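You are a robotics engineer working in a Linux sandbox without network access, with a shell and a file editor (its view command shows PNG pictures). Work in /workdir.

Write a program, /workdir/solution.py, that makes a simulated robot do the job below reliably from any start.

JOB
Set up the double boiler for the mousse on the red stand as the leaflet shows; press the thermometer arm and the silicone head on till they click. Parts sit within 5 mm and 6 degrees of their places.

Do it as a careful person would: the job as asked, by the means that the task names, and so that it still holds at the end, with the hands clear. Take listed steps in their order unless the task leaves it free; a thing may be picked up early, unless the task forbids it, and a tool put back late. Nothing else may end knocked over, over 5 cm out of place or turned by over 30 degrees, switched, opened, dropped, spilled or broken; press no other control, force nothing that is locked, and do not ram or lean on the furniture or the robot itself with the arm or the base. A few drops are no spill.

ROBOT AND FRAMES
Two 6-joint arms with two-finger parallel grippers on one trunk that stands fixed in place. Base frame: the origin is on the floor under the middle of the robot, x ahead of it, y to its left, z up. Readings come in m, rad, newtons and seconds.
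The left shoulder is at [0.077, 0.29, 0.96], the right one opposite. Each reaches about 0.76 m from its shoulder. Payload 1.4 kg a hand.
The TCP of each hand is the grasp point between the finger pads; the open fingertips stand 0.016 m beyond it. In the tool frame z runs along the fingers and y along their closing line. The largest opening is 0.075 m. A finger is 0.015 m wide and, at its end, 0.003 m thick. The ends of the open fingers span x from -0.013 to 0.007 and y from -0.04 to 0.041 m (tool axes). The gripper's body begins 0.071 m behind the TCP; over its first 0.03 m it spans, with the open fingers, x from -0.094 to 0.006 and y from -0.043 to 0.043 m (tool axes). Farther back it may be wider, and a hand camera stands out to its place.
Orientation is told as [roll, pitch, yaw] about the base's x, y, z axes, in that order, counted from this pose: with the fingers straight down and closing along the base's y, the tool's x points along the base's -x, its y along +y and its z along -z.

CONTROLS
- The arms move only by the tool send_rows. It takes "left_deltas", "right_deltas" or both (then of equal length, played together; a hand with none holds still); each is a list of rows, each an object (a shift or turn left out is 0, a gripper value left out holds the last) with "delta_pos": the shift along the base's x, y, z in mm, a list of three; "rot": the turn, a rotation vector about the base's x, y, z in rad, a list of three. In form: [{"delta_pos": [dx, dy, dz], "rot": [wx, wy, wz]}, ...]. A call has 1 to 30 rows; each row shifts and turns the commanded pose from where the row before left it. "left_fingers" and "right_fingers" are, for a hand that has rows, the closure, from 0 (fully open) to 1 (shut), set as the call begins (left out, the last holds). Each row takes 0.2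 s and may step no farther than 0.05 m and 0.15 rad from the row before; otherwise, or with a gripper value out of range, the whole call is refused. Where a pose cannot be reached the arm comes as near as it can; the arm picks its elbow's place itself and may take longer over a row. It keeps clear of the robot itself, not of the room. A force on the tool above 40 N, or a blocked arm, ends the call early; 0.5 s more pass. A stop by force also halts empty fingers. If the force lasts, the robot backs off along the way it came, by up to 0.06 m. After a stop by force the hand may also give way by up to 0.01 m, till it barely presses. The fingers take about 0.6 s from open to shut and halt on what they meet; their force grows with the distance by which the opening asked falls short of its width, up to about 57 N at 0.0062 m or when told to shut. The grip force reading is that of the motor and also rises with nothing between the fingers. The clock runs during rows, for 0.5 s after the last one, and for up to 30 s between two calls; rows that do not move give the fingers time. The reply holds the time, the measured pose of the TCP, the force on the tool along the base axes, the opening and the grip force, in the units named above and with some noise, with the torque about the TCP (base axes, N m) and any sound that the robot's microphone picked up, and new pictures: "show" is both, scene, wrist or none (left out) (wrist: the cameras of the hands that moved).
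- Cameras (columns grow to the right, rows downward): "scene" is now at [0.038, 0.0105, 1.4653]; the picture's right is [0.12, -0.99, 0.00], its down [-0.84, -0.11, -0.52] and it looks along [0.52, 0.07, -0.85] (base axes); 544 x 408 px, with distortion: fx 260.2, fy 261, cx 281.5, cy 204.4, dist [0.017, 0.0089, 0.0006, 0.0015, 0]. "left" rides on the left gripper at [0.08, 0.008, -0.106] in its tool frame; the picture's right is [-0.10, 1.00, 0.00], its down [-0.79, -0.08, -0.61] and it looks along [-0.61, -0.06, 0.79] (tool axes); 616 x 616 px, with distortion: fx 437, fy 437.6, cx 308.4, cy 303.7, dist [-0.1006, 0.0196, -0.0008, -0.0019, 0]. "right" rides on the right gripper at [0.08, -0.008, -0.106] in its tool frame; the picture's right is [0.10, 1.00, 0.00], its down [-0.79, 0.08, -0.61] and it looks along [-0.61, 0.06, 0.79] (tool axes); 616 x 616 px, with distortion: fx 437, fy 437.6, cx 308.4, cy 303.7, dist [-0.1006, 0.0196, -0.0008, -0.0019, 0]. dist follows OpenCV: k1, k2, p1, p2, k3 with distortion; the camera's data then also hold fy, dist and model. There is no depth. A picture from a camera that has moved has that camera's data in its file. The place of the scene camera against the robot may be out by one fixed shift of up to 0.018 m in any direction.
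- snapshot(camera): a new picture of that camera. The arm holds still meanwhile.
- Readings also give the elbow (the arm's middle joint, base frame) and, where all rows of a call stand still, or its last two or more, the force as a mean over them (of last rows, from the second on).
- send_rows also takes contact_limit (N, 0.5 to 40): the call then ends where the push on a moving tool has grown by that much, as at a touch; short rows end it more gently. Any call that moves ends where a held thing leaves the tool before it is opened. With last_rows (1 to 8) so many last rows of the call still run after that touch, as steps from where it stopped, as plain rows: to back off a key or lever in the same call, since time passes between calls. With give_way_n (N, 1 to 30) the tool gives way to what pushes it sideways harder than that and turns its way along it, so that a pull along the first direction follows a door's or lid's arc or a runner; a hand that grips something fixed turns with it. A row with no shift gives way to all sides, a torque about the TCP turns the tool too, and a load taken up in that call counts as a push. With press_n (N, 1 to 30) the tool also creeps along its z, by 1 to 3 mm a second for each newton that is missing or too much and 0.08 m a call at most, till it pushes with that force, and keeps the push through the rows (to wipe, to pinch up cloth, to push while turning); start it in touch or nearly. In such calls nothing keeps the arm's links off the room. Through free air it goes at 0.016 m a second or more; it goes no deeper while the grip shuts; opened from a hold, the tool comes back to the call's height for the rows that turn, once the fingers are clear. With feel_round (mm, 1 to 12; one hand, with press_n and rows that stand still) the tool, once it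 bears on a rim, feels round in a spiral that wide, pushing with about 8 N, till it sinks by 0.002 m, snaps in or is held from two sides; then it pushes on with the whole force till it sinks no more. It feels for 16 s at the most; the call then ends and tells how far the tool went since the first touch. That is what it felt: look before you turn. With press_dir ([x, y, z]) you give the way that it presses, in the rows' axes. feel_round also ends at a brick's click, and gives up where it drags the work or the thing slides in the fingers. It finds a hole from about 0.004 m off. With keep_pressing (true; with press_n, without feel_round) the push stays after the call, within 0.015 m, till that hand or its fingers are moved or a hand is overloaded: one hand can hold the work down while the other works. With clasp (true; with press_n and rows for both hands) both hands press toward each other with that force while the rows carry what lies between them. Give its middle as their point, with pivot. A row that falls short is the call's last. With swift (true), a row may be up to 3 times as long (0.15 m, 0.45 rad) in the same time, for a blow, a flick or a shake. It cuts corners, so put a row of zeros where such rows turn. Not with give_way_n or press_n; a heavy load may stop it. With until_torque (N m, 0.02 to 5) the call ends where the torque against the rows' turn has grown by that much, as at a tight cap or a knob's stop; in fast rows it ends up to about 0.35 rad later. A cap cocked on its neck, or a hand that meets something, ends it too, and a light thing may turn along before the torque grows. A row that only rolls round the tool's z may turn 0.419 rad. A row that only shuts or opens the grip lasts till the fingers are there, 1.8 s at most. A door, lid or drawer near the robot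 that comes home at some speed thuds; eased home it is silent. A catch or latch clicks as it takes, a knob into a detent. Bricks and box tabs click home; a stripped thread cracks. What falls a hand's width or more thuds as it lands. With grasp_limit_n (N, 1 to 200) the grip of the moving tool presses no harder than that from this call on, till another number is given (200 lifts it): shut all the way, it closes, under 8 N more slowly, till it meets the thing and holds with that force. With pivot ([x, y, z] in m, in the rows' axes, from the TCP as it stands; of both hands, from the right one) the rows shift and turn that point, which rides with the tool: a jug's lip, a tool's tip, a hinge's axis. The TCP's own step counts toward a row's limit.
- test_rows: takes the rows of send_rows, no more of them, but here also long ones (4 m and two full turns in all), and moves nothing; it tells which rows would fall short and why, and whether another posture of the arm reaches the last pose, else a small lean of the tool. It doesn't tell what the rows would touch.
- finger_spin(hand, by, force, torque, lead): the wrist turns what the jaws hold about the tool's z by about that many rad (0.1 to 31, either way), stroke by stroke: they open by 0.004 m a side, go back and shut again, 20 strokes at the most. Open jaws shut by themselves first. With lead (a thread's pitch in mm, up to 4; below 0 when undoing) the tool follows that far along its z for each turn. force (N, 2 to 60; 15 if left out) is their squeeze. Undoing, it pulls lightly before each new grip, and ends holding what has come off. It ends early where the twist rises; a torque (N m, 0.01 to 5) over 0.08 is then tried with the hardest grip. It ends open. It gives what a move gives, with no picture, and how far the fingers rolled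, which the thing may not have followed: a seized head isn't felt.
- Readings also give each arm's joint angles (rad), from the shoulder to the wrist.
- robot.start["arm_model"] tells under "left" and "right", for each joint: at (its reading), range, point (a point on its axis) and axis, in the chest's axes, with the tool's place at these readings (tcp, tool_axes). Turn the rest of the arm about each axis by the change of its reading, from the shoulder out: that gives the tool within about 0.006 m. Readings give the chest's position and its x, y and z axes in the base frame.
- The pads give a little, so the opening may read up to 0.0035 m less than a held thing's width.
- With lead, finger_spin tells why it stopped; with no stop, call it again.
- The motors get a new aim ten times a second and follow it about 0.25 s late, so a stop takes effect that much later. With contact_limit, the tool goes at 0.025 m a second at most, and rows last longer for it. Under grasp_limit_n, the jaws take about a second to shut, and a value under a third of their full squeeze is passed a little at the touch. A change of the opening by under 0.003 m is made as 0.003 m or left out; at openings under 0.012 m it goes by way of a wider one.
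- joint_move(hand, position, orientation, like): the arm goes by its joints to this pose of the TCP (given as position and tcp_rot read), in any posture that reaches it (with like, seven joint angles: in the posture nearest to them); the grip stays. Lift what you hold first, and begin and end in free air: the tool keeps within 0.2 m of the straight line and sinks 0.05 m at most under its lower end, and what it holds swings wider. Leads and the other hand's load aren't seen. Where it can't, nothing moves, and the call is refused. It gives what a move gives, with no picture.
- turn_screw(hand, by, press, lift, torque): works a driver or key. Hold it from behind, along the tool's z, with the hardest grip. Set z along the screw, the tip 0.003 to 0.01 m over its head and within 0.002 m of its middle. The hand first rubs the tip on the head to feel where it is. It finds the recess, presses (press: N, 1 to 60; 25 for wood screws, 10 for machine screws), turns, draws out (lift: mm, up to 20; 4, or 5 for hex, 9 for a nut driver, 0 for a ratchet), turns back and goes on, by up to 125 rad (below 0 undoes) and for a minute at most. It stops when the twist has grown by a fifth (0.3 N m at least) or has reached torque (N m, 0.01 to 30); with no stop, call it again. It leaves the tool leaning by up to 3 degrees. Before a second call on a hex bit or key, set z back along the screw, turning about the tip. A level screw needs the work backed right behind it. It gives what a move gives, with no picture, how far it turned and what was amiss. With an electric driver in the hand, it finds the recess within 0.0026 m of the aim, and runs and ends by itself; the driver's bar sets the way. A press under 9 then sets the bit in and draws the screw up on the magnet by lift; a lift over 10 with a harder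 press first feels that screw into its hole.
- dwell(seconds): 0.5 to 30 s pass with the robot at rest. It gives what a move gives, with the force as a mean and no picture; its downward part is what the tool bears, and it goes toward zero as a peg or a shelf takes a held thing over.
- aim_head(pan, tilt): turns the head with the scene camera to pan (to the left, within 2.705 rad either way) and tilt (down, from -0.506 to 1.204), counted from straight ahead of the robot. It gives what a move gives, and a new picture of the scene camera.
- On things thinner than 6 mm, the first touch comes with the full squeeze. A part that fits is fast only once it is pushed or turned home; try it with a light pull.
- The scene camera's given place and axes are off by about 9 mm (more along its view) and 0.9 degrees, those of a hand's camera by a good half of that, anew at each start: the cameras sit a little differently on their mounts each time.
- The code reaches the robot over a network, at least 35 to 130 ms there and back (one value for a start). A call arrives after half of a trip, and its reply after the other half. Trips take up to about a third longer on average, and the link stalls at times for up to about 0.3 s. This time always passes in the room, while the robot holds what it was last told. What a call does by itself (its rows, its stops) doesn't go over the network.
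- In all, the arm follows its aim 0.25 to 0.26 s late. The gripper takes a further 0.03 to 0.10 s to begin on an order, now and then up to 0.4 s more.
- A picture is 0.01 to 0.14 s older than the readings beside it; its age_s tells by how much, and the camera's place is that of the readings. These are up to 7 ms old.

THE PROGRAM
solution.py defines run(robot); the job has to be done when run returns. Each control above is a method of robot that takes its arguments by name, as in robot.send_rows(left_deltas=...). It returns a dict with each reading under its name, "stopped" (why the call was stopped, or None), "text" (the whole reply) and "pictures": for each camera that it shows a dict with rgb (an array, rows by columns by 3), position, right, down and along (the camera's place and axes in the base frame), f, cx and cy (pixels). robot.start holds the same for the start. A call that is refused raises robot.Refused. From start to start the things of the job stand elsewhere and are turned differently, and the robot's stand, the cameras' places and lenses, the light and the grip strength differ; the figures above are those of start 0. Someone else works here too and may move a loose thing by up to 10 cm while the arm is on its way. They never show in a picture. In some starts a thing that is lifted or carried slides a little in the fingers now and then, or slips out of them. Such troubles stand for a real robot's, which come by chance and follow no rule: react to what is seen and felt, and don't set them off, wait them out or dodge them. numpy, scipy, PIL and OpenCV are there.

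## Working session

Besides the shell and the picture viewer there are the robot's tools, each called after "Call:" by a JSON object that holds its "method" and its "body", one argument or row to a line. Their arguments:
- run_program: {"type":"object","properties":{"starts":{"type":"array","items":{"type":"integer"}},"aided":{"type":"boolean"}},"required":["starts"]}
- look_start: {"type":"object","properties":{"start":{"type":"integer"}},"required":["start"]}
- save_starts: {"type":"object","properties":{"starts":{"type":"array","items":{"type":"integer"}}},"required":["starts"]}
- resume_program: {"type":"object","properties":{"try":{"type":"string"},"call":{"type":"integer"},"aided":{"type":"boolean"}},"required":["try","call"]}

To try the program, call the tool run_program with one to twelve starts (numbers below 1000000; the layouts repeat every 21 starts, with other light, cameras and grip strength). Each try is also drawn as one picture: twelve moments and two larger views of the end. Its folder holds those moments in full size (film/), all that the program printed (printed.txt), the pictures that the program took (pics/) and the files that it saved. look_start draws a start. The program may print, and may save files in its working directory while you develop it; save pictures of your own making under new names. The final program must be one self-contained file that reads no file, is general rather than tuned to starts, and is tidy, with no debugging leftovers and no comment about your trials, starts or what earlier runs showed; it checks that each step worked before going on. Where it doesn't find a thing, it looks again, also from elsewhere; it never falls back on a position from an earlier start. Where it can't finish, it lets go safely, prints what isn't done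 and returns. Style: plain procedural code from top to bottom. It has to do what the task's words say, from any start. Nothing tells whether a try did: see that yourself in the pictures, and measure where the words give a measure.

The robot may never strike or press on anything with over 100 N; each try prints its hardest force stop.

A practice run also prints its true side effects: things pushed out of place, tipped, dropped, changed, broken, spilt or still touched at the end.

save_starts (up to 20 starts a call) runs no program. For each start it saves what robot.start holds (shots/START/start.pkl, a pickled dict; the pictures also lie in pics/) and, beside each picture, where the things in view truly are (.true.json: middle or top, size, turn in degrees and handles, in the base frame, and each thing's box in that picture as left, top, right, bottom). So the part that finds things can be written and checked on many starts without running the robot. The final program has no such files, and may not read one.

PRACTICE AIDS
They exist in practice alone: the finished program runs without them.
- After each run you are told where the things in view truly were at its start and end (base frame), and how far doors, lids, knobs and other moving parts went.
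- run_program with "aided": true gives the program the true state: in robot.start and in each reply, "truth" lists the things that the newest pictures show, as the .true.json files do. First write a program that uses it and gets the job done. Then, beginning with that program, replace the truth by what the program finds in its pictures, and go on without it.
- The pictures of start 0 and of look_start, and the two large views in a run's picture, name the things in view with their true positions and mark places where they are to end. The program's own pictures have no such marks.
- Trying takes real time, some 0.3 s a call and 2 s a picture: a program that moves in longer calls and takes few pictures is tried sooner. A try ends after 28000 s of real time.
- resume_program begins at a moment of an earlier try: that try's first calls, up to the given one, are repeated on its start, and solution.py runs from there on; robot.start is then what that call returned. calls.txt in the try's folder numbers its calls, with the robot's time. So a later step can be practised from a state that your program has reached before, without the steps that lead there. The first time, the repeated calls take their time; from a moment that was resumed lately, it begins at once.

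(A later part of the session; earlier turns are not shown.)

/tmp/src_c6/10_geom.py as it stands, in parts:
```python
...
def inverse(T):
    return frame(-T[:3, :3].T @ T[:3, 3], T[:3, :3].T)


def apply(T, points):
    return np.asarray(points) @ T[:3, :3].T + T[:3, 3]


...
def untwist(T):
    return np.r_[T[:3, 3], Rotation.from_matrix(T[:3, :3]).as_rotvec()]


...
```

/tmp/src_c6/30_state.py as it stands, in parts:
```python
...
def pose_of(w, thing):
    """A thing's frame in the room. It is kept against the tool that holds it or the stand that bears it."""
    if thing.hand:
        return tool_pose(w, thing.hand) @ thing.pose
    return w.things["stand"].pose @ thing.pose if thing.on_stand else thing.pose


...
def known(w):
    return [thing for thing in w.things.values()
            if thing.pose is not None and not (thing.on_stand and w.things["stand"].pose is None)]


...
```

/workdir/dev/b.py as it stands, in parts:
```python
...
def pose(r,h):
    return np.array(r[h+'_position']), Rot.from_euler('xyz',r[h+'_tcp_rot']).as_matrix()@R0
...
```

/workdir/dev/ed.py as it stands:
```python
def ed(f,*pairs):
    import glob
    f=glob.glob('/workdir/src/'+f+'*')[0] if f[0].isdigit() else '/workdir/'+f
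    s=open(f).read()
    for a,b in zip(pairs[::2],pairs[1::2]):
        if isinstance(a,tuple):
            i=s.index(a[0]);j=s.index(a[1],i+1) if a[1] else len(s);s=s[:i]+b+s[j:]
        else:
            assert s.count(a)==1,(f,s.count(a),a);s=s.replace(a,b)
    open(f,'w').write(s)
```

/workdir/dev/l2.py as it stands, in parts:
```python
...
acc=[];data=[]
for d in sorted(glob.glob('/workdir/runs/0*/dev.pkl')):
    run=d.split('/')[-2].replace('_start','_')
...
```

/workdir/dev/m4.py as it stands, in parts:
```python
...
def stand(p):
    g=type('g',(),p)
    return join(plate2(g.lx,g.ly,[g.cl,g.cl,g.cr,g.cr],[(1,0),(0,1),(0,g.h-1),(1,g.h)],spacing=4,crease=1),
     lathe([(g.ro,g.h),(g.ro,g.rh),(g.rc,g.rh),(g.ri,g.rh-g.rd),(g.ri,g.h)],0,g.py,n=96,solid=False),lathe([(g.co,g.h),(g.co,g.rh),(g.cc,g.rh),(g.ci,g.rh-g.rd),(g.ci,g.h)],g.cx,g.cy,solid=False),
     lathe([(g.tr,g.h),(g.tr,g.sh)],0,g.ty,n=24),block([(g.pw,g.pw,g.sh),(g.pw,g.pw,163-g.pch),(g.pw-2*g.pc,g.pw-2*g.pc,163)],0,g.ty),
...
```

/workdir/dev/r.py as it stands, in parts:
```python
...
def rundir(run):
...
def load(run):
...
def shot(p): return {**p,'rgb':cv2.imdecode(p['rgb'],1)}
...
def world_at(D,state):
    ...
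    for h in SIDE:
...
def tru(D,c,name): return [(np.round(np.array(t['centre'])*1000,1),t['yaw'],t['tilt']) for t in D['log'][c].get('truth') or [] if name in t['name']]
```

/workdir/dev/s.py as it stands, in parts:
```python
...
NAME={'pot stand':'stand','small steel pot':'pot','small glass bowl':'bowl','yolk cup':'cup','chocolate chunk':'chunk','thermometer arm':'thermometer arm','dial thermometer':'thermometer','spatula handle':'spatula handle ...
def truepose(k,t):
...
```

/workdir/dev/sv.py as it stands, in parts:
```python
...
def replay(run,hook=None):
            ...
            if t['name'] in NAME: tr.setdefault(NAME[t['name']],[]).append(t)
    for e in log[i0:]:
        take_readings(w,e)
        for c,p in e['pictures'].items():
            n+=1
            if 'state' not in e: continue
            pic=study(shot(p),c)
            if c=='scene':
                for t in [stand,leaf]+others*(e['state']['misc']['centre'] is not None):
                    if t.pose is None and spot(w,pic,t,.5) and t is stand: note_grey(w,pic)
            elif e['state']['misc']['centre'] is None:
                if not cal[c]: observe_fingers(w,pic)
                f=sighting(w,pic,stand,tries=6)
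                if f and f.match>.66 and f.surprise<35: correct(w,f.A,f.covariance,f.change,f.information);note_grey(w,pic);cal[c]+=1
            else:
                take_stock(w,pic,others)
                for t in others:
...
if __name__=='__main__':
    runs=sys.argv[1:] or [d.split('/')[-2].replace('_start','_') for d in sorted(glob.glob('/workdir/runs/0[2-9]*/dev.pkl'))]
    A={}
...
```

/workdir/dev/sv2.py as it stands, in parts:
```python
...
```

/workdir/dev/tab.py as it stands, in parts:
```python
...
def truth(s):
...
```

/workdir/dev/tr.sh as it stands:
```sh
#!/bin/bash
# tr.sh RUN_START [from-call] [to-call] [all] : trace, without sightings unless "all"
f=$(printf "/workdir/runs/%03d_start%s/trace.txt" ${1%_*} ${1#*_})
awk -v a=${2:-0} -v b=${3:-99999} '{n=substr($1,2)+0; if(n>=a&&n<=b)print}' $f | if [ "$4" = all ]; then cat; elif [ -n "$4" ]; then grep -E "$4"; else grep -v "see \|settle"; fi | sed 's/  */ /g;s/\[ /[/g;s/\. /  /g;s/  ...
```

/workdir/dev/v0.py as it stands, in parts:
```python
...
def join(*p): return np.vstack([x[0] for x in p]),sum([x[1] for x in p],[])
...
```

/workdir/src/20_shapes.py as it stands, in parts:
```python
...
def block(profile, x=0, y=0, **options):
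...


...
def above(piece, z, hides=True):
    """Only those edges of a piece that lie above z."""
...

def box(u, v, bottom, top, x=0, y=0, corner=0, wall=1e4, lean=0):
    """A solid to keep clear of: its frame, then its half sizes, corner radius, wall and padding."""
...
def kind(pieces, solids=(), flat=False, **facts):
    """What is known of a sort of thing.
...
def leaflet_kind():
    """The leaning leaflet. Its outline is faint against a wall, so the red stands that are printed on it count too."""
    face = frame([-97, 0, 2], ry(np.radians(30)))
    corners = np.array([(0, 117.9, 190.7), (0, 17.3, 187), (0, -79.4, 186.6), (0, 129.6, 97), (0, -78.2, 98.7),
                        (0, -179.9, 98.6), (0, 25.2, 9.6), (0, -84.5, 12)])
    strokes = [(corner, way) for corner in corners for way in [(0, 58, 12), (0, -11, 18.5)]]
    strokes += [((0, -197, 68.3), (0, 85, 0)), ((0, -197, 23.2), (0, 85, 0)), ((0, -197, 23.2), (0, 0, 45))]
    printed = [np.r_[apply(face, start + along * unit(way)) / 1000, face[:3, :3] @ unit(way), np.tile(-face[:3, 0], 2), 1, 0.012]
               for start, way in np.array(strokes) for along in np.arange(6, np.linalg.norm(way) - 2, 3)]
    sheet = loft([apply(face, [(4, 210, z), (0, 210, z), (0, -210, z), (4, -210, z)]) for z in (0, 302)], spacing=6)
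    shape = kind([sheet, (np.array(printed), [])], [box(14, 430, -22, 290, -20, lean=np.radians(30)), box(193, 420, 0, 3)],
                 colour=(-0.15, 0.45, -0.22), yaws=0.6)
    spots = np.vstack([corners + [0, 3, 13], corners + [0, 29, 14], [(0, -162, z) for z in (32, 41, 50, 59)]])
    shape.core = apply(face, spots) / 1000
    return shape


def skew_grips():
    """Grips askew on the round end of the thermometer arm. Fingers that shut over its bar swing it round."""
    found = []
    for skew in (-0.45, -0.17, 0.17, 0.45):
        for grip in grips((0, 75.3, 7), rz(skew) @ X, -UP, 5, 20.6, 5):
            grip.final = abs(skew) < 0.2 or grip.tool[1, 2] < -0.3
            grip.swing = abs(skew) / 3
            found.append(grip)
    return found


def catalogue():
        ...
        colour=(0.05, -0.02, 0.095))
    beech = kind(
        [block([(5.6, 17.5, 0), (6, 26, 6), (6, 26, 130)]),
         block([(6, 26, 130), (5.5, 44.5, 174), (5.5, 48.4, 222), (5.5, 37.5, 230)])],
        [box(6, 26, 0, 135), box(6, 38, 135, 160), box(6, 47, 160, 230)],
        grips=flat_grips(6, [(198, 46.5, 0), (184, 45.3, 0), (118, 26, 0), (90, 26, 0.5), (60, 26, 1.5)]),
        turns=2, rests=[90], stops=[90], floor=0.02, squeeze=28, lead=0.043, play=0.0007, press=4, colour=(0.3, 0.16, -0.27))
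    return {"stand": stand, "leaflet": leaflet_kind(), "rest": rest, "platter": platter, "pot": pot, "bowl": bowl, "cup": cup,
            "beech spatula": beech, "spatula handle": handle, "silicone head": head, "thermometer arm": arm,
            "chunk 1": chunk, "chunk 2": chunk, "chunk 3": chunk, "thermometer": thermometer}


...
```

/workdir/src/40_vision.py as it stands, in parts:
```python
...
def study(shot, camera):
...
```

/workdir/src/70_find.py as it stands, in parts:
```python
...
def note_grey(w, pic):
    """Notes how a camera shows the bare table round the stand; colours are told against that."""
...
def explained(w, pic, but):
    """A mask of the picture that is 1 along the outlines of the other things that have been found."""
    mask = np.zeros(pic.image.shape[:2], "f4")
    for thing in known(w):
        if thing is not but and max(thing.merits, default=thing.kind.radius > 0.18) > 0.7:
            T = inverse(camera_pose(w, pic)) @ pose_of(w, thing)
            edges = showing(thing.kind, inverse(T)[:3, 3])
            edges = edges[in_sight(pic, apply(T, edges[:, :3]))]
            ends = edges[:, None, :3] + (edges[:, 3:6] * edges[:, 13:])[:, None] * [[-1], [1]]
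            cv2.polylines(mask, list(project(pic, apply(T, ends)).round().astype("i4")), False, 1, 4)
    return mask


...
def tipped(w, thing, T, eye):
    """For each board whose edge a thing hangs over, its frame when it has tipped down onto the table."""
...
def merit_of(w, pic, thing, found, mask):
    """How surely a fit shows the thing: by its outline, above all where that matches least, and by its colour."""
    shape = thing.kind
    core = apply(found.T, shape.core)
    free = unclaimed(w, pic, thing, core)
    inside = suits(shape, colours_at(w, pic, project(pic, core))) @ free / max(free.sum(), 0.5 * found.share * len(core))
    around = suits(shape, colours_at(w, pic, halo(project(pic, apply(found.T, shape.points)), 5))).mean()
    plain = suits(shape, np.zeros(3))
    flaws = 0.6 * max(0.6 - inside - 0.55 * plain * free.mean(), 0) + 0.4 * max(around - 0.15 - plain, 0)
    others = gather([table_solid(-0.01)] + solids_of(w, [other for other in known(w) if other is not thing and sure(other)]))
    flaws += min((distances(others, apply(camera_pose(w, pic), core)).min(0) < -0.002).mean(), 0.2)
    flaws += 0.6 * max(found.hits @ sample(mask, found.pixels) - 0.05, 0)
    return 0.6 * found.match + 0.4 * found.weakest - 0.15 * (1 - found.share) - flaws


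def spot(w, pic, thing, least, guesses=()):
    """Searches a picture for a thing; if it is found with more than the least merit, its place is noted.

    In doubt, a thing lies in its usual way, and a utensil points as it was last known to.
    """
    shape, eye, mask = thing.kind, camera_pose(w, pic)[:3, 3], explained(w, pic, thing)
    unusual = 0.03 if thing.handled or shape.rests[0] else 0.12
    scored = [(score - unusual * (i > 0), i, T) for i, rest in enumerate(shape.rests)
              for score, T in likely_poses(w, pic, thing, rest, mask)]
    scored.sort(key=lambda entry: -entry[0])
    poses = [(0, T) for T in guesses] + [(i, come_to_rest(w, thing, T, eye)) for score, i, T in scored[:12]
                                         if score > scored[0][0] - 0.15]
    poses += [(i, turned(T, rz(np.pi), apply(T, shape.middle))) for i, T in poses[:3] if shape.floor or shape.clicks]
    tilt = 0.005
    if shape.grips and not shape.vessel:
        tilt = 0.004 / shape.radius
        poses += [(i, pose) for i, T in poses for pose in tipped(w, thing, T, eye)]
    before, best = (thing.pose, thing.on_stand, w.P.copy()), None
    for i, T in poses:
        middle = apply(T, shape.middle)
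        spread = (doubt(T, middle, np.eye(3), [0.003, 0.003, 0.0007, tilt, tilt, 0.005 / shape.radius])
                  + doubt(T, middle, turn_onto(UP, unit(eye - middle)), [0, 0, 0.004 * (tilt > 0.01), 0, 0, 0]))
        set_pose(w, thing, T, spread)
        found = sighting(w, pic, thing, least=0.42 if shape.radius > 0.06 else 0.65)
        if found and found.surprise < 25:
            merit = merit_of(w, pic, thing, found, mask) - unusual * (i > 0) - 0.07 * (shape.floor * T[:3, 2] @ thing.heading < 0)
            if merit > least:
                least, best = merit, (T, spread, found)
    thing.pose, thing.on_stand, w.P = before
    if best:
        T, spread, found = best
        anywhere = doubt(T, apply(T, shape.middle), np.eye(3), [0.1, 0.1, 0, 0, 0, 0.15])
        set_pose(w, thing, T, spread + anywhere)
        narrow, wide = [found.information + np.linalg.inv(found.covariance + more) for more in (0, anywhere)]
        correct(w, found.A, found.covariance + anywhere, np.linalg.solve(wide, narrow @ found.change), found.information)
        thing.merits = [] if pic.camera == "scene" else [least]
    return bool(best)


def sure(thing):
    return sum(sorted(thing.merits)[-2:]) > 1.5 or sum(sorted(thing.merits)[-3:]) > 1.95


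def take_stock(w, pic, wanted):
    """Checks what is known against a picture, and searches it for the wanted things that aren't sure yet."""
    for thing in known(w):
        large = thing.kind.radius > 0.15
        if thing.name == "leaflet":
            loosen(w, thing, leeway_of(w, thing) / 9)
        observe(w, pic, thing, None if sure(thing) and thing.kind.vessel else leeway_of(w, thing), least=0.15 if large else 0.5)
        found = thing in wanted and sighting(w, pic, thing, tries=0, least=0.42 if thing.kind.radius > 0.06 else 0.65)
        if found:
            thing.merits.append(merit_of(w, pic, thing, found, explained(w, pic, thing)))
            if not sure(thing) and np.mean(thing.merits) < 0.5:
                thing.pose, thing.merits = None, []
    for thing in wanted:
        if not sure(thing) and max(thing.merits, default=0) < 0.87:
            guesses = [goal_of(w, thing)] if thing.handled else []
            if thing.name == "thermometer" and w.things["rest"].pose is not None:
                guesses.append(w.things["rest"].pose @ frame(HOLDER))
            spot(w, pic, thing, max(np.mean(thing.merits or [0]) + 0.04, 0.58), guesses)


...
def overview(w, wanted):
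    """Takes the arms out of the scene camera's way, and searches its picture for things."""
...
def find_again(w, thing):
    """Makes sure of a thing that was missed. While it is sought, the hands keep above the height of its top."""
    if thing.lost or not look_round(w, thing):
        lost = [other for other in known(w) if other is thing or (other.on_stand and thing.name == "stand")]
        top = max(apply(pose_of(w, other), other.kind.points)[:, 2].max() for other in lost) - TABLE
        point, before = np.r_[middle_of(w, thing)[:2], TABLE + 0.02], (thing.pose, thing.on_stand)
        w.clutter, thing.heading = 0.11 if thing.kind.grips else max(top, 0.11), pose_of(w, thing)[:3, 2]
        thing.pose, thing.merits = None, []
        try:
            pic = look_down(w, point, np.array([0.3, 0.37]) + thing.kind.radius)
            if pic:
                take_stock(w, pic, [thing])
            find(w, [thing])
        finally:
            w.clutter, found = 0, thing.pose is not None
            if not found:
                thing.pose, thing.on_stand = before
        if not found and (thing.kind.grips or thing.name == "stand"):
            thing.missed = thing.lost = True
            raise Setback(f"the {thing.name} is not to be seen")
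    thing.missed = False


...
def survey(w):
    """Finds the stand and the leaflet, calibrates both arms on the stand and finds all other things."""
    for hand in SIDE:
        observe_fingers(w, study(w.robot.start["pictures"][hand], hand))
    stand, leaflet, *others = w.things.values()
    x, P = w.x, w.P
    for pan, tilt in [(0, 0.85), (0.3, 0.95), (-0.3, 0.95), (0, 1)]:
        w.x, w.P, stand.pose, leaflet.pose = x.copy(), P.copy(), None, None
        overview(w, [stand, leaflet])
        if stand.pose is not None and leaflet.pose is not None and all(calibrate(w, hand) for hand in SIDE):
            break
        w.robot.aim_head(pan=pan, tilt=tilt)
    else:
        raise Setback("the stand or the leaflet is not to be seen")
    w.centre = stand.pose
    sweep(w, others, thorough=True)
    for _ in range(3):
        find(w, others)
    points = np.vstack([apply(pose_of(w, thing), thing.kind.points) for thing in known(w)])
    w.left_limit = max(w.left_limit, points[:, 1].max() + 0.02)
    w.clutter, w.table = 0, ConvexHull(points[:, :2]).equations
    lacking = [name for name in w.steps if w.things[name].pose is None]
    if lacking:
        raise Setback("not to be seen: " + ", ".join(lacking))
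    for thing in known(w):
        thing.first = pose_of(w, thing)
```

View /workdir/dev/v.jpg

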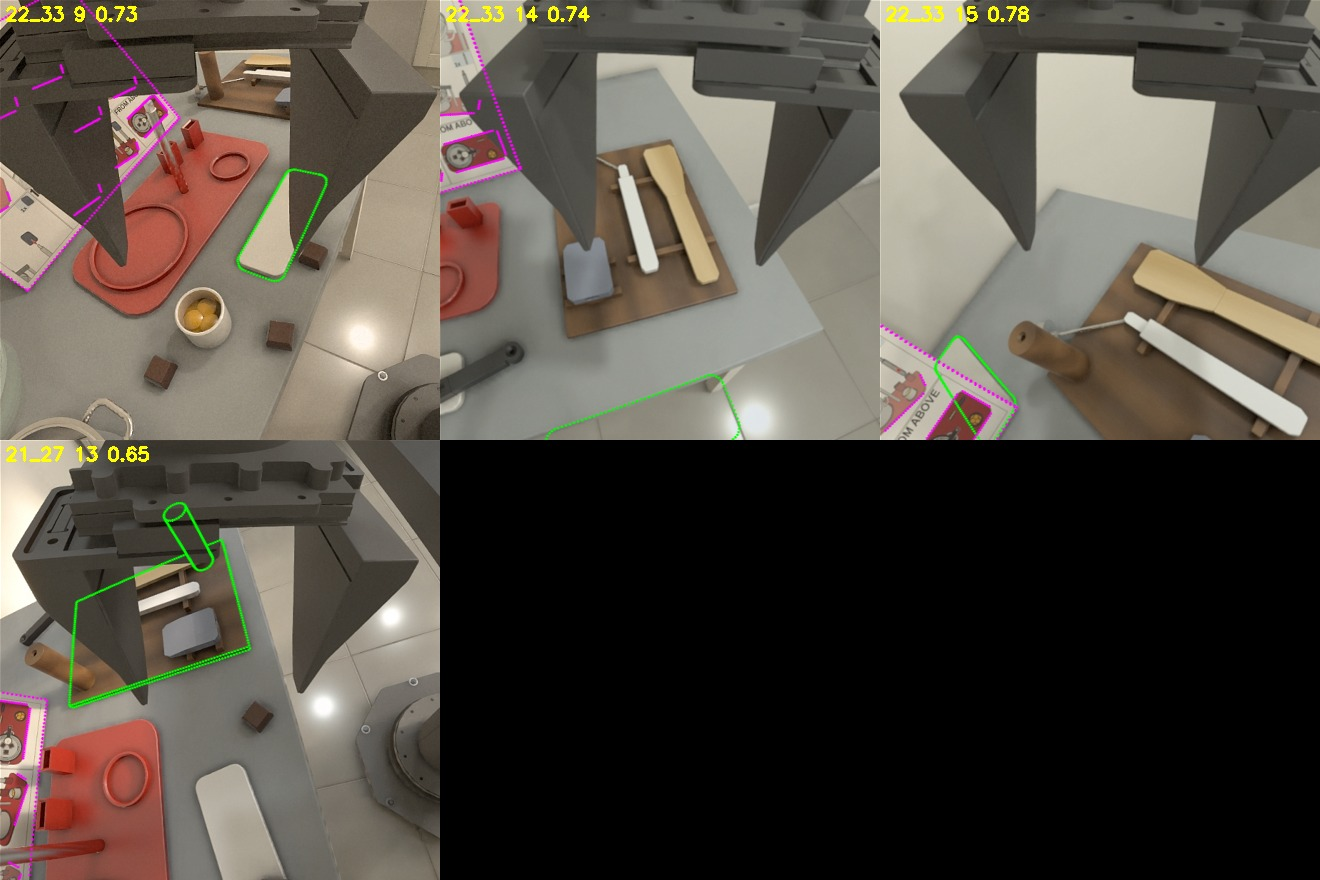

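```bash
cd /workdir/dev; python3 - <<'E'
from ed import ed
ed('20','''    shape = kind([sheet, (np.array(printed), [])], [box(14, 430, -22, 290, -20, lean=np.radians(30)), box(193, 420, 0, 3)],
''','''    shape = kind([sheet, (np.array(printed), []), above(block([(180, 420, 0), (180, 420, 3)], 6, spacing=6), 2.9)],
                 [box(14, 430, -22, 290, -20, lean=np.radians(30)), box(193, 420, 0, 3)],
''')
ed('70','''    return 0.6 * found.match + 0.4 * found.weakest - 0.15 * (1 - found.share) - flaws
''','''    flaws += (0.25 if shape.radius > 0.15 else 0.7) * (1 - found.share) ** 2
    return 0.6 * found.match + 0.4 * found.weakest - flaws


def heading_of(shape, T):
    """Where a utensil or a board points; these look much the same when turned end for end."""
    return T[:3, 2] if shape.floor else shape.flat * T[:3, 0]
''','''and a utensil points as it was last known to.''','''and points as it was last known to.''',
'''for i, T in poses[:3] if shape.floor or shape.clicks]''','''for i, T in poses[:3] if shape.floor or shape.turns == 1]''',
'''            merit = merit_of(w, pic, thing, found, mask) - unusual * (i > 0) - 0.07 * (shape.floor * T[:3, 2] @ thing.heading < 0)
''','''            merit = merit_of(w, pic, thing, found, mask) - unusual * (i > 0)
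            merit -= 0.07 * (heading_of(shape, T) @ thing.heading < 0)
''','''[] if pic.camera == "scene" else [least]''','''[] if pic.camera == "scene" and shape.grips else [least]''',
'''        w.clutter, thing.heading = 0.11 if thing.kind.grips else max(top, 0.11), pose_of(w, thing)[:3, 2]
''','''        w.clutter = 0.11 if thing.kind.grips else max(top, 0.11)
        thing.heading = heading_of(thing.kind, pose_of(w, thing))
''','''max(thing.merits, default=thing.kind.radius > 0.18) > 0.7''','''max(thing.merits, default=0) > 0.7 - 0.2 * (thing.name == "stand")''',
'''        w.x, w.P, stand.pose, leaflet.pose = x.copy(), P.copy(), None, None
        overview(w, [stand, leaflet])
''','''        w.x, w.P = x.copy(), P.copy()
        for thing in known(w):
            forget(thing)
        overview(w, [thing for thing in w.things.values() if not thing.kind.grips])
''','''def sure(thing):''','''def forget(thing):
    thing.pose, thing.merits = None, []


def sure(thing):''')
s=open('../src/70_find.py').read();i=s.index('def sure(')
open('../src/70_find.py','w').write(s[:i]+s[i:].replace('thing.pose, thing.merits = None, []','forget(thing)'))
E
cat > l9.py <<'E'
from r import *
for d in sorted(glob.glob('/workdir/runs/0*/dev.pkl')):
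    run=d.split('/')[-2].replace('_start','_')
    if int(run[:3])<20: continue
    D=load(run);r,c,p=D['pics'][0];w=world_at(D,r['state']);tr={NAME.get(t['name']):t for t in truth(int(run.split('_')[1])%21)}
    pic=study(shot(p),c);out=[]
    for t in list(w.things.values())[:4]:
        ok=spot(w,pic,t,.5)
        if t.name=='stand': note_grey(w,pic);G=t.pose@inverse(truepose('stand',tr['stand']))
        out.append(f'{t.name[:2]} '+(f"{t.merits[0]:.2f} {(untwist(inverse(G@truepose(t.name,tr[t.name]))@t.pose)*[1e3,1e3,1e3,57,57,57]).round()[[0,1,5]].astype(int) if t.name in('rest','platter') else ''}" if ok else 'NONE'))
    print(run,*out)
E
python3 l9.py
```

```text
020_1 st 0.87  le 1.00  re 0.83 [-2  1  0] pl 0.90 [1 2 0]
020_19 st 0.85  le 1.00  re 0.93 [0 1 0] pl 0.98 [-1  0 -1]
020_2 st 0.90  le 1.00  re 0.90 [-8  3  0] pl 0.92 [-4  5  0]
020_6 st 0.92  le 0.99  re 0.93 [-3  1  0] pl 0.93 [1 2 1]
021_21 st 0.91  le 1.00  re 0.91 [1 0 1] pl 0.89 [ 1 -2  1]
021_24 st 0.86  le 0.95  re 0.84 [0 5 0] pl 0.95 [2 8 0]
021_25 st 0.81  le 0.99  re 0.95 [ 3 -2  0] pl 0.97 [ 2 -6  0]
021_26 st 0.88  le 0.96  re 0.95 [-3 -1  0] pl 0.89 [-2 -3 -1]
021_27 st 0.92  le 0.94  re 0.78 [-6  7 -1] pl 0.91 [ 0  9 -1]
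021_28 st 0.91  le 0.98  re 0.91 [1 2 1] pl 0.95 [-1  0 -1]
022_30 st 0.89  le 0.95  re 0.86 [-2 -1  0] pl 0.97 [ 1 -1  0]
022_31 st 0.90  le 0.99  re 0.86 [0 2 1] pl 0.84 [ 3  2 -1]
022_33 st 0.90  le 1.00  re 0.93 [-2  0 -1] pl 0.94 [ 1 -2  0]
022_41 st 0.92  le 0.90  re 0.95 [-2 -4  1] pl 0.86 [-2 -6  0]
023_29 st 0.90  le 1.00  re 0.91 [-1  3  0] pl 0.94 [1 4 0]
023_32 st 0.85  le 1.00  re 0.92 [-3 -1  0] pl 0.96 [ 0 -1  0]
023_34 st 0.88  le 1.00  re 0.90 [3 2 0] pl 0.88 [ 2  2 -1]
023_35 st 0.90  le 0.97  re 0.91 [-3 -5  0] pl 0.91 [-5 -7 -1]
023_36 st 0.85  le 0.96  re 0.90 [-6 -1 -1] pl 0.90 [-3 -1  0]
023_37 st 0.90  le 0.97  re 0.96 [-2  0  0] pl 0.93 [-1 -2  1]
023_38 st 0.82  le 0.97  re 0.89 [-15   2  -1] pl 0.91 [-9  4 -1]
023_39 st 0.87  le 0.96  re 0.97 [-1  0  1] pl 0.96 [-1  0  0]
```

```bash
cd /workdir/dev; python3 - <<'E'
from ed import ed
ed('70',' > 0.7 - 0.2 * (thing.name == "stand")',' > 0.7')
ed('dev/sv.py',"[stand,leaf]+others*","[stand,leaf]+others[:2]+others*")
E
./tr.sh 23_38 300 999 | grep -v "fingers\|MOVE" | head -40; for r in 29 32 34 35 36 37 39; do ./tr.sh 23_$r 0 999 REVIEW; done
```

```text
[310 p110] sink to 0 push 1.5: [-2.1 0.1 1.1 -0.1 -0.3 0.1] F [-1.0, -1.9, 6.8]
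[339 p122] sink to 32 push 3: [-0.1 -0.2 31.9 0 -0.1 -0 ] F [1.1, -0.2, 2.7]
[341 p122] sink to 0 push 4: [-0.8 -0.4 -1 -0.1 0.2 -0.1] F [4.2, 0.4, 1.4]
[345 p124] PLACED sp handle [-0.7 -0.5 -0.2 0.3 0.1 0.1] 
[369 p132] sink to 17 push 3: [0.5 1 17.7 0.1 -0.3 -0 ] F [0.3, -1.1, 1.9]
[371 p132] sink to 0 push 3: [4.7 2 14.1 1 -2.9 0 ] F [1.9, 0.9, 4.5]
[373 p132] REPLY stopped in row 11 (right hand): the arm was blocked; the commanded pose is now the measured one ['heard: snap']
[375 p132] press snap [(965.8, 4), (959.2, 2), (949.8, 5), (951.3, 3), (952.4, -1)]
[379 p134] PLACED silicone head [0.2 0.2 0.8 -0.1 0.5 0.9] click 
[398 p139] sink to 0 push 1.5: [-2.6 0.7 -0.7 0 0.1 0.3] F [-3.6, -0.8, 2.7]
[422 p147] sink to 32 push 3: [-0.8 0.2 31.4 -0 0.1 0 ] F [0.2, 0.4, 2.3]
[424 p147] sink to 0 push 4: [-1.4 0.5 -1.5 -0 0.2 0.1] F [1.1, 2.2, 2.9]
[428 p149] PLACED beech sp [0.6 -0.1 0.3 0.3 0.2 0.5] 
[440 p155] REVIEW pot:4.2/1 bowl:3.3/0 nk 1:2.1/1 nk 2:2.0/1 nk 3:2.4/4 cup:0.3/1 arm:0.6/0 eter:0.2/1 ndle:6.7/2 head:5.9/1 tula:0.5/1
[442 p155] END cpu 156
[396 p154] REVIEW pot:2.0/2 bowl:1.5/1 nk 1:1.3/0 nk 2:1.0/1 nk 3:1.3/1 cup:1.0/0 arm:0.3/2 eter:2.6/2 ndle:1.2/1 head:0.5/1 tula:2.5/1
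[427 p156] REVIEW pot:1.6/0 bowl:1.2/0 nk 1:1.2/1 nk 2:2.4/1 nk 3:1.0/3 cup:0.6/0 arm:2.0/1 eter:2.4/1 ndle:0.8/2 head:0.6/3 tula:3.7/2
[474 p174] REVIEW pot:0.1/1 bowl:1.6/0 nk 1:1.3/2 nk 2:1.7/3 nk 3:2.6/3 cup:0.4/0 arm:0.8/2 eter:1.1/1 ndle:1.6/3 head:0.6/1 tula:3.1/1
[451 p176] REVIEW pot:1.7/1 bowl:1.0/0 nk 1:2.2/1 nk 2:2.4/1 nk 3:1.3/1 cup:0.9/0 arm:0.5/1 eter:1.4/2 ndle:0.6/1 head:0.9/1 tula:1.8/1
[472 p179] REVIEW pot:4.4/1 bowl:5.4/0 nk 1:1.2/1 nk 2:1.5/1 nk 3:1.6/0 cup:1.4/0 arm:0.8/3 eter:1.3/4 ndle:1.7/1 head:0.6/0 tula:4.4/3
[486 p190] REVIEW pot:4.3/1 bowl:3.8/0 nk 1:2.2/6 nk 2:2.5/2 nk 3:3.2/1 cup:0.6/0 arm:0.4/2 eter:2.7/1 ndle:2.4/4 head:1.7/4 tula:2.1/1
[471 p176] REVIEW pot:3.2/0 bowl:2.5/0 nk 1:1.9/1 nk 2:1.1/0 nk 3:3.7/2 cup:2.6/1 arm:0.6/1 eter:1.7/1 ndle:0.7/0 head:0.5/1 tula:0.8/1
```

```bash
cd /workdir/dev; cat > chk.py <<'E'
# chk.py RUN.. : true end errors (mm sideways/ deg tilt) from the last truths of aided runs
from r import *
PL={'pot':(0,82.5,.784),'bowl':(0,82.5,.815),'cup':(-40.8,-97.4,.769),'thermometer arm':(0,10.8,.897),'thermometer':(0,47.5,.867),'spatula handle':(52,-132.5,.837),'silicone head':(52,-132.5,.936),'beech spatula':(52,-67.5,.863)}
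for run in sys.argv[1:] or [d.split('/')[-2].replace('_start','_') for d in sorted(glob.glob('/workdir/runs/0[2-9]*/dev.pkl'))]:
    tr={}
    for e in load(run)['log']:
        for t in e.get('truth') or []: tr[NAME.get(t['name'])]=t
    if not tr: continue
    G=inverse(truepose('stand',tr['stand']))
    print(run,*[f"{n.split()[-1][:4]} {np.linalg.norm(apply(G,tr[n]['centre'])[:2]*1000-p[:2]):.1f}/{tr[n]['tilt']}"+(f"z{(tr[n]['centre'][2]-p[2])*1000:.0f}" if abs(tr[n]['centre'][2]-p[2])>.0015 else '') for n,p in PL.items()])
E
python3 chk.py; for d in ../runs/02[23]*; do grep -B4 "press" $d/trace.txt | grep "sink to 0" | tail -1 | sed 's/  */ /g'; done
```

```text
020_1 pot 1.6/0 bowl 1.6/0 cup 1.6/0 arm 0.8/0 ther 0.5/0 hand 1.9/0 head 1.9/0 spat 0.4/0
020_19 pot 2.9/0 bowl 2.1/0 cup 1.4/0 arm 0.3/0 ther 1.9/0 hand 0.6/0 head 0.6/0 spat 0.6/0
020_2 pot 0.8/0 bowl 0.7/0 cup 0.6/0 arm 1.7/0 ther 2.4/0 hand 1.9/0 head 1.4/0 spat 311.5/96z-107
020_6 pot 1.2/0 bowl 1.8/0 cup 314.2/0z-8 arm 433.2/0z-150 ther 355.2/154z-59 hand 238.9/90z-73 head 237.4/90z-171 spat 348.2/90z-100
021_21 pot 1.5/0 bowl 2.5/0 cup 231.2/0z-8 arm 263.6/0z-150 ther 275.2/81z-109 hand 256.1/90z-73 head 221.6/90z-171 spat 377.8/90z-100
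021_24 pot 1.1/0 bowl 2.5/0 cup 1.0/0 arm 1.0/0 ther 1.1/0 hand 1.8/0 head 1.1/0 spat 0.5/0
021_25 pot 2.5/0 bowl 1.5/0 cup 0.4/0 arm 1.2/0 ther 1.5/0 hand 1.8/0 head 1.8/0 spat 0.5/0
021_26 pot 1.6/0 bowl 1.8/0 cup 2.6/0 arm 0.4/0 ther 0.8/0 hand 0.4/0 head 1.4/0 spat 0.7/0
021_27 pot 1.4/0 bowl 0.5/0 cup 1.9/0 arm 0.5/6z-2 ther 365.4/154z-59 hand 251.9/90z-73 head 243.7/90z-171 spat 361.3/90z-100
021_28 pot 0.5/0 bowl 0.5/0 cup 0.4/0 arm 1.0/0 ther 2.1/0 hand 1.1/0 head 1.1/0 spat 1.1/0
022_30 pot 0.7/0 bowl 0.7/0 cup 1.4/0 arm 0.3/0 ther 1.5/0 hand 1.4/0 head 1.4/0 spat 2.8/2
022_31 pot 1.6/0 bowl 0.6/0 cup 0.8/0 arm 0.7/0 ther 0.6/0 hand 2.1/0 head 2.1/0 spat 0.5/0
022_33 pot 1.2/0 bowl 0.6/0 cup 1.2/0 arm 1.3/0 ther 1.4/0 hand 1.8/0 head 1.8/0 spat 0.7/0
022_41 pot 1.6/0 bowl 2.6/0 cup 1.4/0 arm 0.3/0 ther 1.0/0 hand 0.9/0 head 0.9/0 spat 0.5/0
023_29 pot 2.0/0 bowl 2.9/0 cup 0.2/0 arm 0.7/0 ther 1.4/0 hand 1.4/0 head 1.4/1 spat 0.5/0
023_32 pot 1.8/0 bowl 1.1/0 cup 0.4/0 arm 0.2/0 ther 1.1/0 hand 1.1/0 head 1.1/0 spat 4.0/2
023_34 pot 1.2/0 bowl 2.2/0 cup 1.0/0 arm 1.0/0 ther 1.3/0 hand 0.6/0 head 0.6/0 spat 2.7/1
023_35 pot 2.1/0 bowl 2.8/0 cup 0.9/0 arm 0.4/0 ther 0.3/0 hand 0.8/0 head 0.8/0 spat 0.4/0
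023_36 pot 0.8/0 bowl 1.3/0 cup 0.7/0 arm 0.9/0 ther 0.3/0 hand 0.9/0 head 0.9/0 spat 5.1/2
023_37 pot 0.5/0 bowl 0.5/0 cup 0.4/0 arm 0.2/0 ther 1.1/0 hand 1.1/0 head 1.1/0 spat 0.5/0
023_38 pot 1.0/0 bowl 0.7/0 cup 0.9/0 arm 0.8/0 ther 1.5/0 hand 2.2/3 head 6.1/2 spat 0.8/0
023_39 pot 1.9/0 bowl 2.7/0 cup 2.3/0 arm 0.3/0 ther 0.8/0 hand 0.9/0 head 0.9/0 spat 1.3/0
[404 t861 p148] sink to 0 push 3: [ 2.5 1.9 14.1 1.6 -2.4 0. ] F [-2.9, -2.2, 7.8]
[622 t1224 p214] sink to 0 push 3: [ 2.9 2.5 14.3 1.2 -2.1 0.1] F [0.1, 0.7, 6.1]
[450 t946 p157] sink to 0 push 3: [ 2.9 1.3 12.9 1.1 -2.2 -0. ] F [0.9, 0.5, 6.3]
[439 t866 p148] sink to 0 push 3: [ 1.3 3.9 14.2 2. -2.2 -0. ] F [-3.1, -2.7, 6.9]
[352 t784 p140] sink to 0 push 3: [ 7.3 3.7 15.9 1.7 -3. -0.1] F [-0.9, 0.6, 7.2]
[377 t813 p140] sink to 0 push 3: [ 5. 2.5 13.9 1.4 -2.4 0. ] F [-2.6, -2.2, 6.0]
[432 t912 p160] sink to 0 push 3: [ 3.3 3.3 13.5 1.7 -2.1 0.2] F [-0.7, 0.1, 5.8]
[405 t904 p158] sink to 0 push 3: [ 2.9 1.7 13.2 1. -2. 0.1] F [0.6, -0.4, 5.1]
[400 t869 p150] sink to 0 push 3: [ 2.3 0.8 14.4 1.1 -2.3 0.1] F [-0.2, -0.2, 5.3]
[448 t1028 p176] sink to 0 push 3: [ 4.6 4.4 13.1 2.2 -1.8 -0.2] F [0.7, -0.6, 6.4]
[371 t799 p132] sink to 0 push 3: [ 4.7 2. 14.1 1. -2.9 0. ] F [1.9, 0.9, 4.5]
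[398 t861 p151] sink to 0 push 3: [ 4.7 6.6 15.1 2.8 -2. -0.1] F [-1.1, 0.2, 6.3]
```

```bash
cd /workdir/dev; cat > c7.py <<'E'
# c7.py name RUN.. : tool moves round the release of a thing (mm, relative to the last picture before it)
from r import *
import re
for run in sys.argv[2:]:
    D=load(run);L=[l for l in open(rundir(run)+'/trace.txt') if 'PLACED '+sys.argv[1] in l];c=int(L[-1][1:].split()[0]);log=D['log']
    a=max(i for i in range(c) if log[i]['pictures']) if False else max(i for i in range(1,c) if log[i].get('pictures'))
    h=[k[:-7] for k in log[a+1]['call'][1] if k.endswith('deltas')][0];p0=np.array(log[a][h+'_position'])
    print(run,h[0],' '.join(L[-1].split()[6:]),[t[2] for e in (c,len(log)-3) for t in tru(D,e,sys.argv[1])],*[f"{((np.array(log[i][h+'_position'])-p0)*1000).round(1).tolist()}"+('w%.0f'%(log[i][h+'_width']*1000))*(i==c-2) for i in range(a+1,c)])
E
python3 c7.py beech 23_36 23_32 23_34 22_30 23_29 23_35 23_37 23_38 23_39 22_31; python3 c7.py silicone 23_38 23_39 23_29 23_37
```

```text
23_36 r [ 4.4 -1.2 -1.2 0.2 2.5 0.7] MISSED [2, 2] [-0.3, 0.4, -15.3] [-0.4, -0.1, -47.2] [-0.9, 0.1, -50.8] [-0.1, -0.6, -49.2] [-0.2, -0.3, -49.0]w61 [-48.8, -9.3, -47.6]
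23_32 r [ 3.4 -1.1 -1.1 -0.2 2. -0.4] [2, 2] [-0.8, 0.8, -16.6] [-1.2, -0.1, -51.5] [-1.4, 0.2, -53.0] [-2.0, 1.4, -50.8] [-2.0, 1.3, -50.8]w63 [-52.3, 2.1, -50.7]
23_34 r [-2.3 -0.6 -1.6 -0. -1. -0.2] [1, 1] [0.7, -0.5, -16.9] [0.9, -1.2, -50.6] [0.6, -0.6, -52.0] [0.1, -0.4, -51.3] [0.1, -0.3, -51.2]w62 [-50.0, -3.9, -52.3]
23_38 r [ 0.2 0.2 0.8 -0.1 0.5 0.9] click [2, 2] [-0.1, 3.3, -15.1] [2.9, 1.4, -17.4] [2.2, 1.0, -19.7] [0.0, 0.2, -26.3] [-6.4, 0.1, -35.7] [-4.7, 0.8, -34.2] [-4.8, 1.0, -33.1] [-4.8, 1.4, -32.8] [-4.6, 1.3, -32.7]w75 [-54.0, 1.9, -32.6]
23_39 r [ 0.2 -0. -0.5 0.1 -0.3 2.3] click [1, 0] [0.2, 2.3, -13.4] [2.9, 6.4, -15.9] [3.2, 6.3, -18.5] [1.4, 4.4, -23.6] [1.2, 3.0, -25.1] [-0.8, 2.4, -32.6] [-1.0, 2.4, -31.6] [-1.0, 2.6, -31.5]w75 [-49.6, 8.2, -24.1]
23_29 r [-0.2 0.3 0.4 -0.3 0.6 -0. ] click [1, 1] [0.2, 2.1, -16.0] [6.4, 5.3, -18.5] [5.2, 6.0, -20.5] [5.7, 4.3, -26.7] [3.7, 3.9, -26.1] [-3.6, 0.6, -29.6] [-0.5, 1.7, -27.5] [-0.7, 2.0, -27.4] [-7.2, 0.9, -35.9] [-3.6, 1.9, -34.8] [-3.6, 1.8, -34.8] [-3.4, 2.2, -34.4] [-3.4, 2.3, -34.3]w75 [-47.6, 7.2, -12.5]
23_37 r [-0.4 0.1 0.1 -0. -0.1 3.8] click [0, 0] [0.1, 2.2, -14.4] [3.1, 4.1, -17.8] [2.6, 5.1, -20.6] [-2.0, 2.1, -34.8] [-1.0, 0.7, -33.4] [-0.9, 1.0, -33.2]w75 [-49.1, 0.2, -18.7]Traceback (most recent call last):
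  File "/workdir/dev/c7.py", line 5, in <module>
    D=load(run);L=[l for l in open(rundir(run)+'/trace.txt') if 'PLACED '+sys.argv[1] in l];c=int(L[-1][1:].split()[0]);log=D['log']
                                                                                                  ~^^^^
IndexError: list index out of range
```

```bash
cd /workdir; ls; ls dev | tr '\n' ' '; wc -l src/*; cat dev/mk.sh; cat dev/tr.sh
```

```text
dev
pics
runs
shots
solution.py
src
start0
a.txt a1.py a2.py b.py base0.py c1.py c2.py c3.py c4.py c5.py c6.py c7.py cal.pkl chk.py d1.py d2.py e1.py e2.py ed.py f1.py f2.py f3.py f4.py fb.py g1.py g2.py g3.py g4.py h1.py k1.py kin.py l1.py l2.py l3.py l4.py l5.py l6.py l7.py l8.py l9.py log.py m1.jpg m1.py m2.jpg m2.py m3.py m4.py m5.py mk.sh mont.py o.py o1.py p1.py p2.py p3.py p4.py probe.py r.py rp.py s.py st.py sv.py sv2.py t2.py t3.py t4.py t5.py t6.py t7.py tab.py tr.sh v.jpg v0.py v2.jpg     46 src/00_head.py
   122 src/10_geom.py
   248 src/20_shapes.py
   203 src/30_state.py
   251 src/40_vision.py
   377 src/50_plan.py
   149 src/60_motion.py
   387 src/70_find.py
   216 src/80_skills.py
   100 src/90_run.py
  2099 total
#!/bin/bash
# mk.sh final | mk.sh [extra dev files]
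cd /workdir
if [ "$1" = final ]; then cat src/*.py > solution.py; else cat src/*.py "$@" dev/log.py > solution.py; fi
python3 -c "exec(open('solution.py').read())" && wc -l solution.py
#!/bin/bash
# tr.sh RUN_START [from-call] [to-call] [all] : trace, without sightings unless "all"
f=$(printf "/workdir/runs/%03d_start%s/trace.txt" ${1%_*} ${1#*_})
awk -v a=${2:-0} -v b=${3:-99999} '{n=substr($1,2)+0; if(n>=a&&n<=b)print}' $f | if [ "$4" = all ]; then cat; elif [ -n "$4" ]; then grep -E "$4"; else grep -v "see \|settle"; fi | sed 's/  */ /g;s/\[ /[/g;s/\. /  /g;s/ t[0-9]* / /;s/  */ /g;s/thermometer/th/;s/spatula/sp/' | cut -c1-${W:-170}
```

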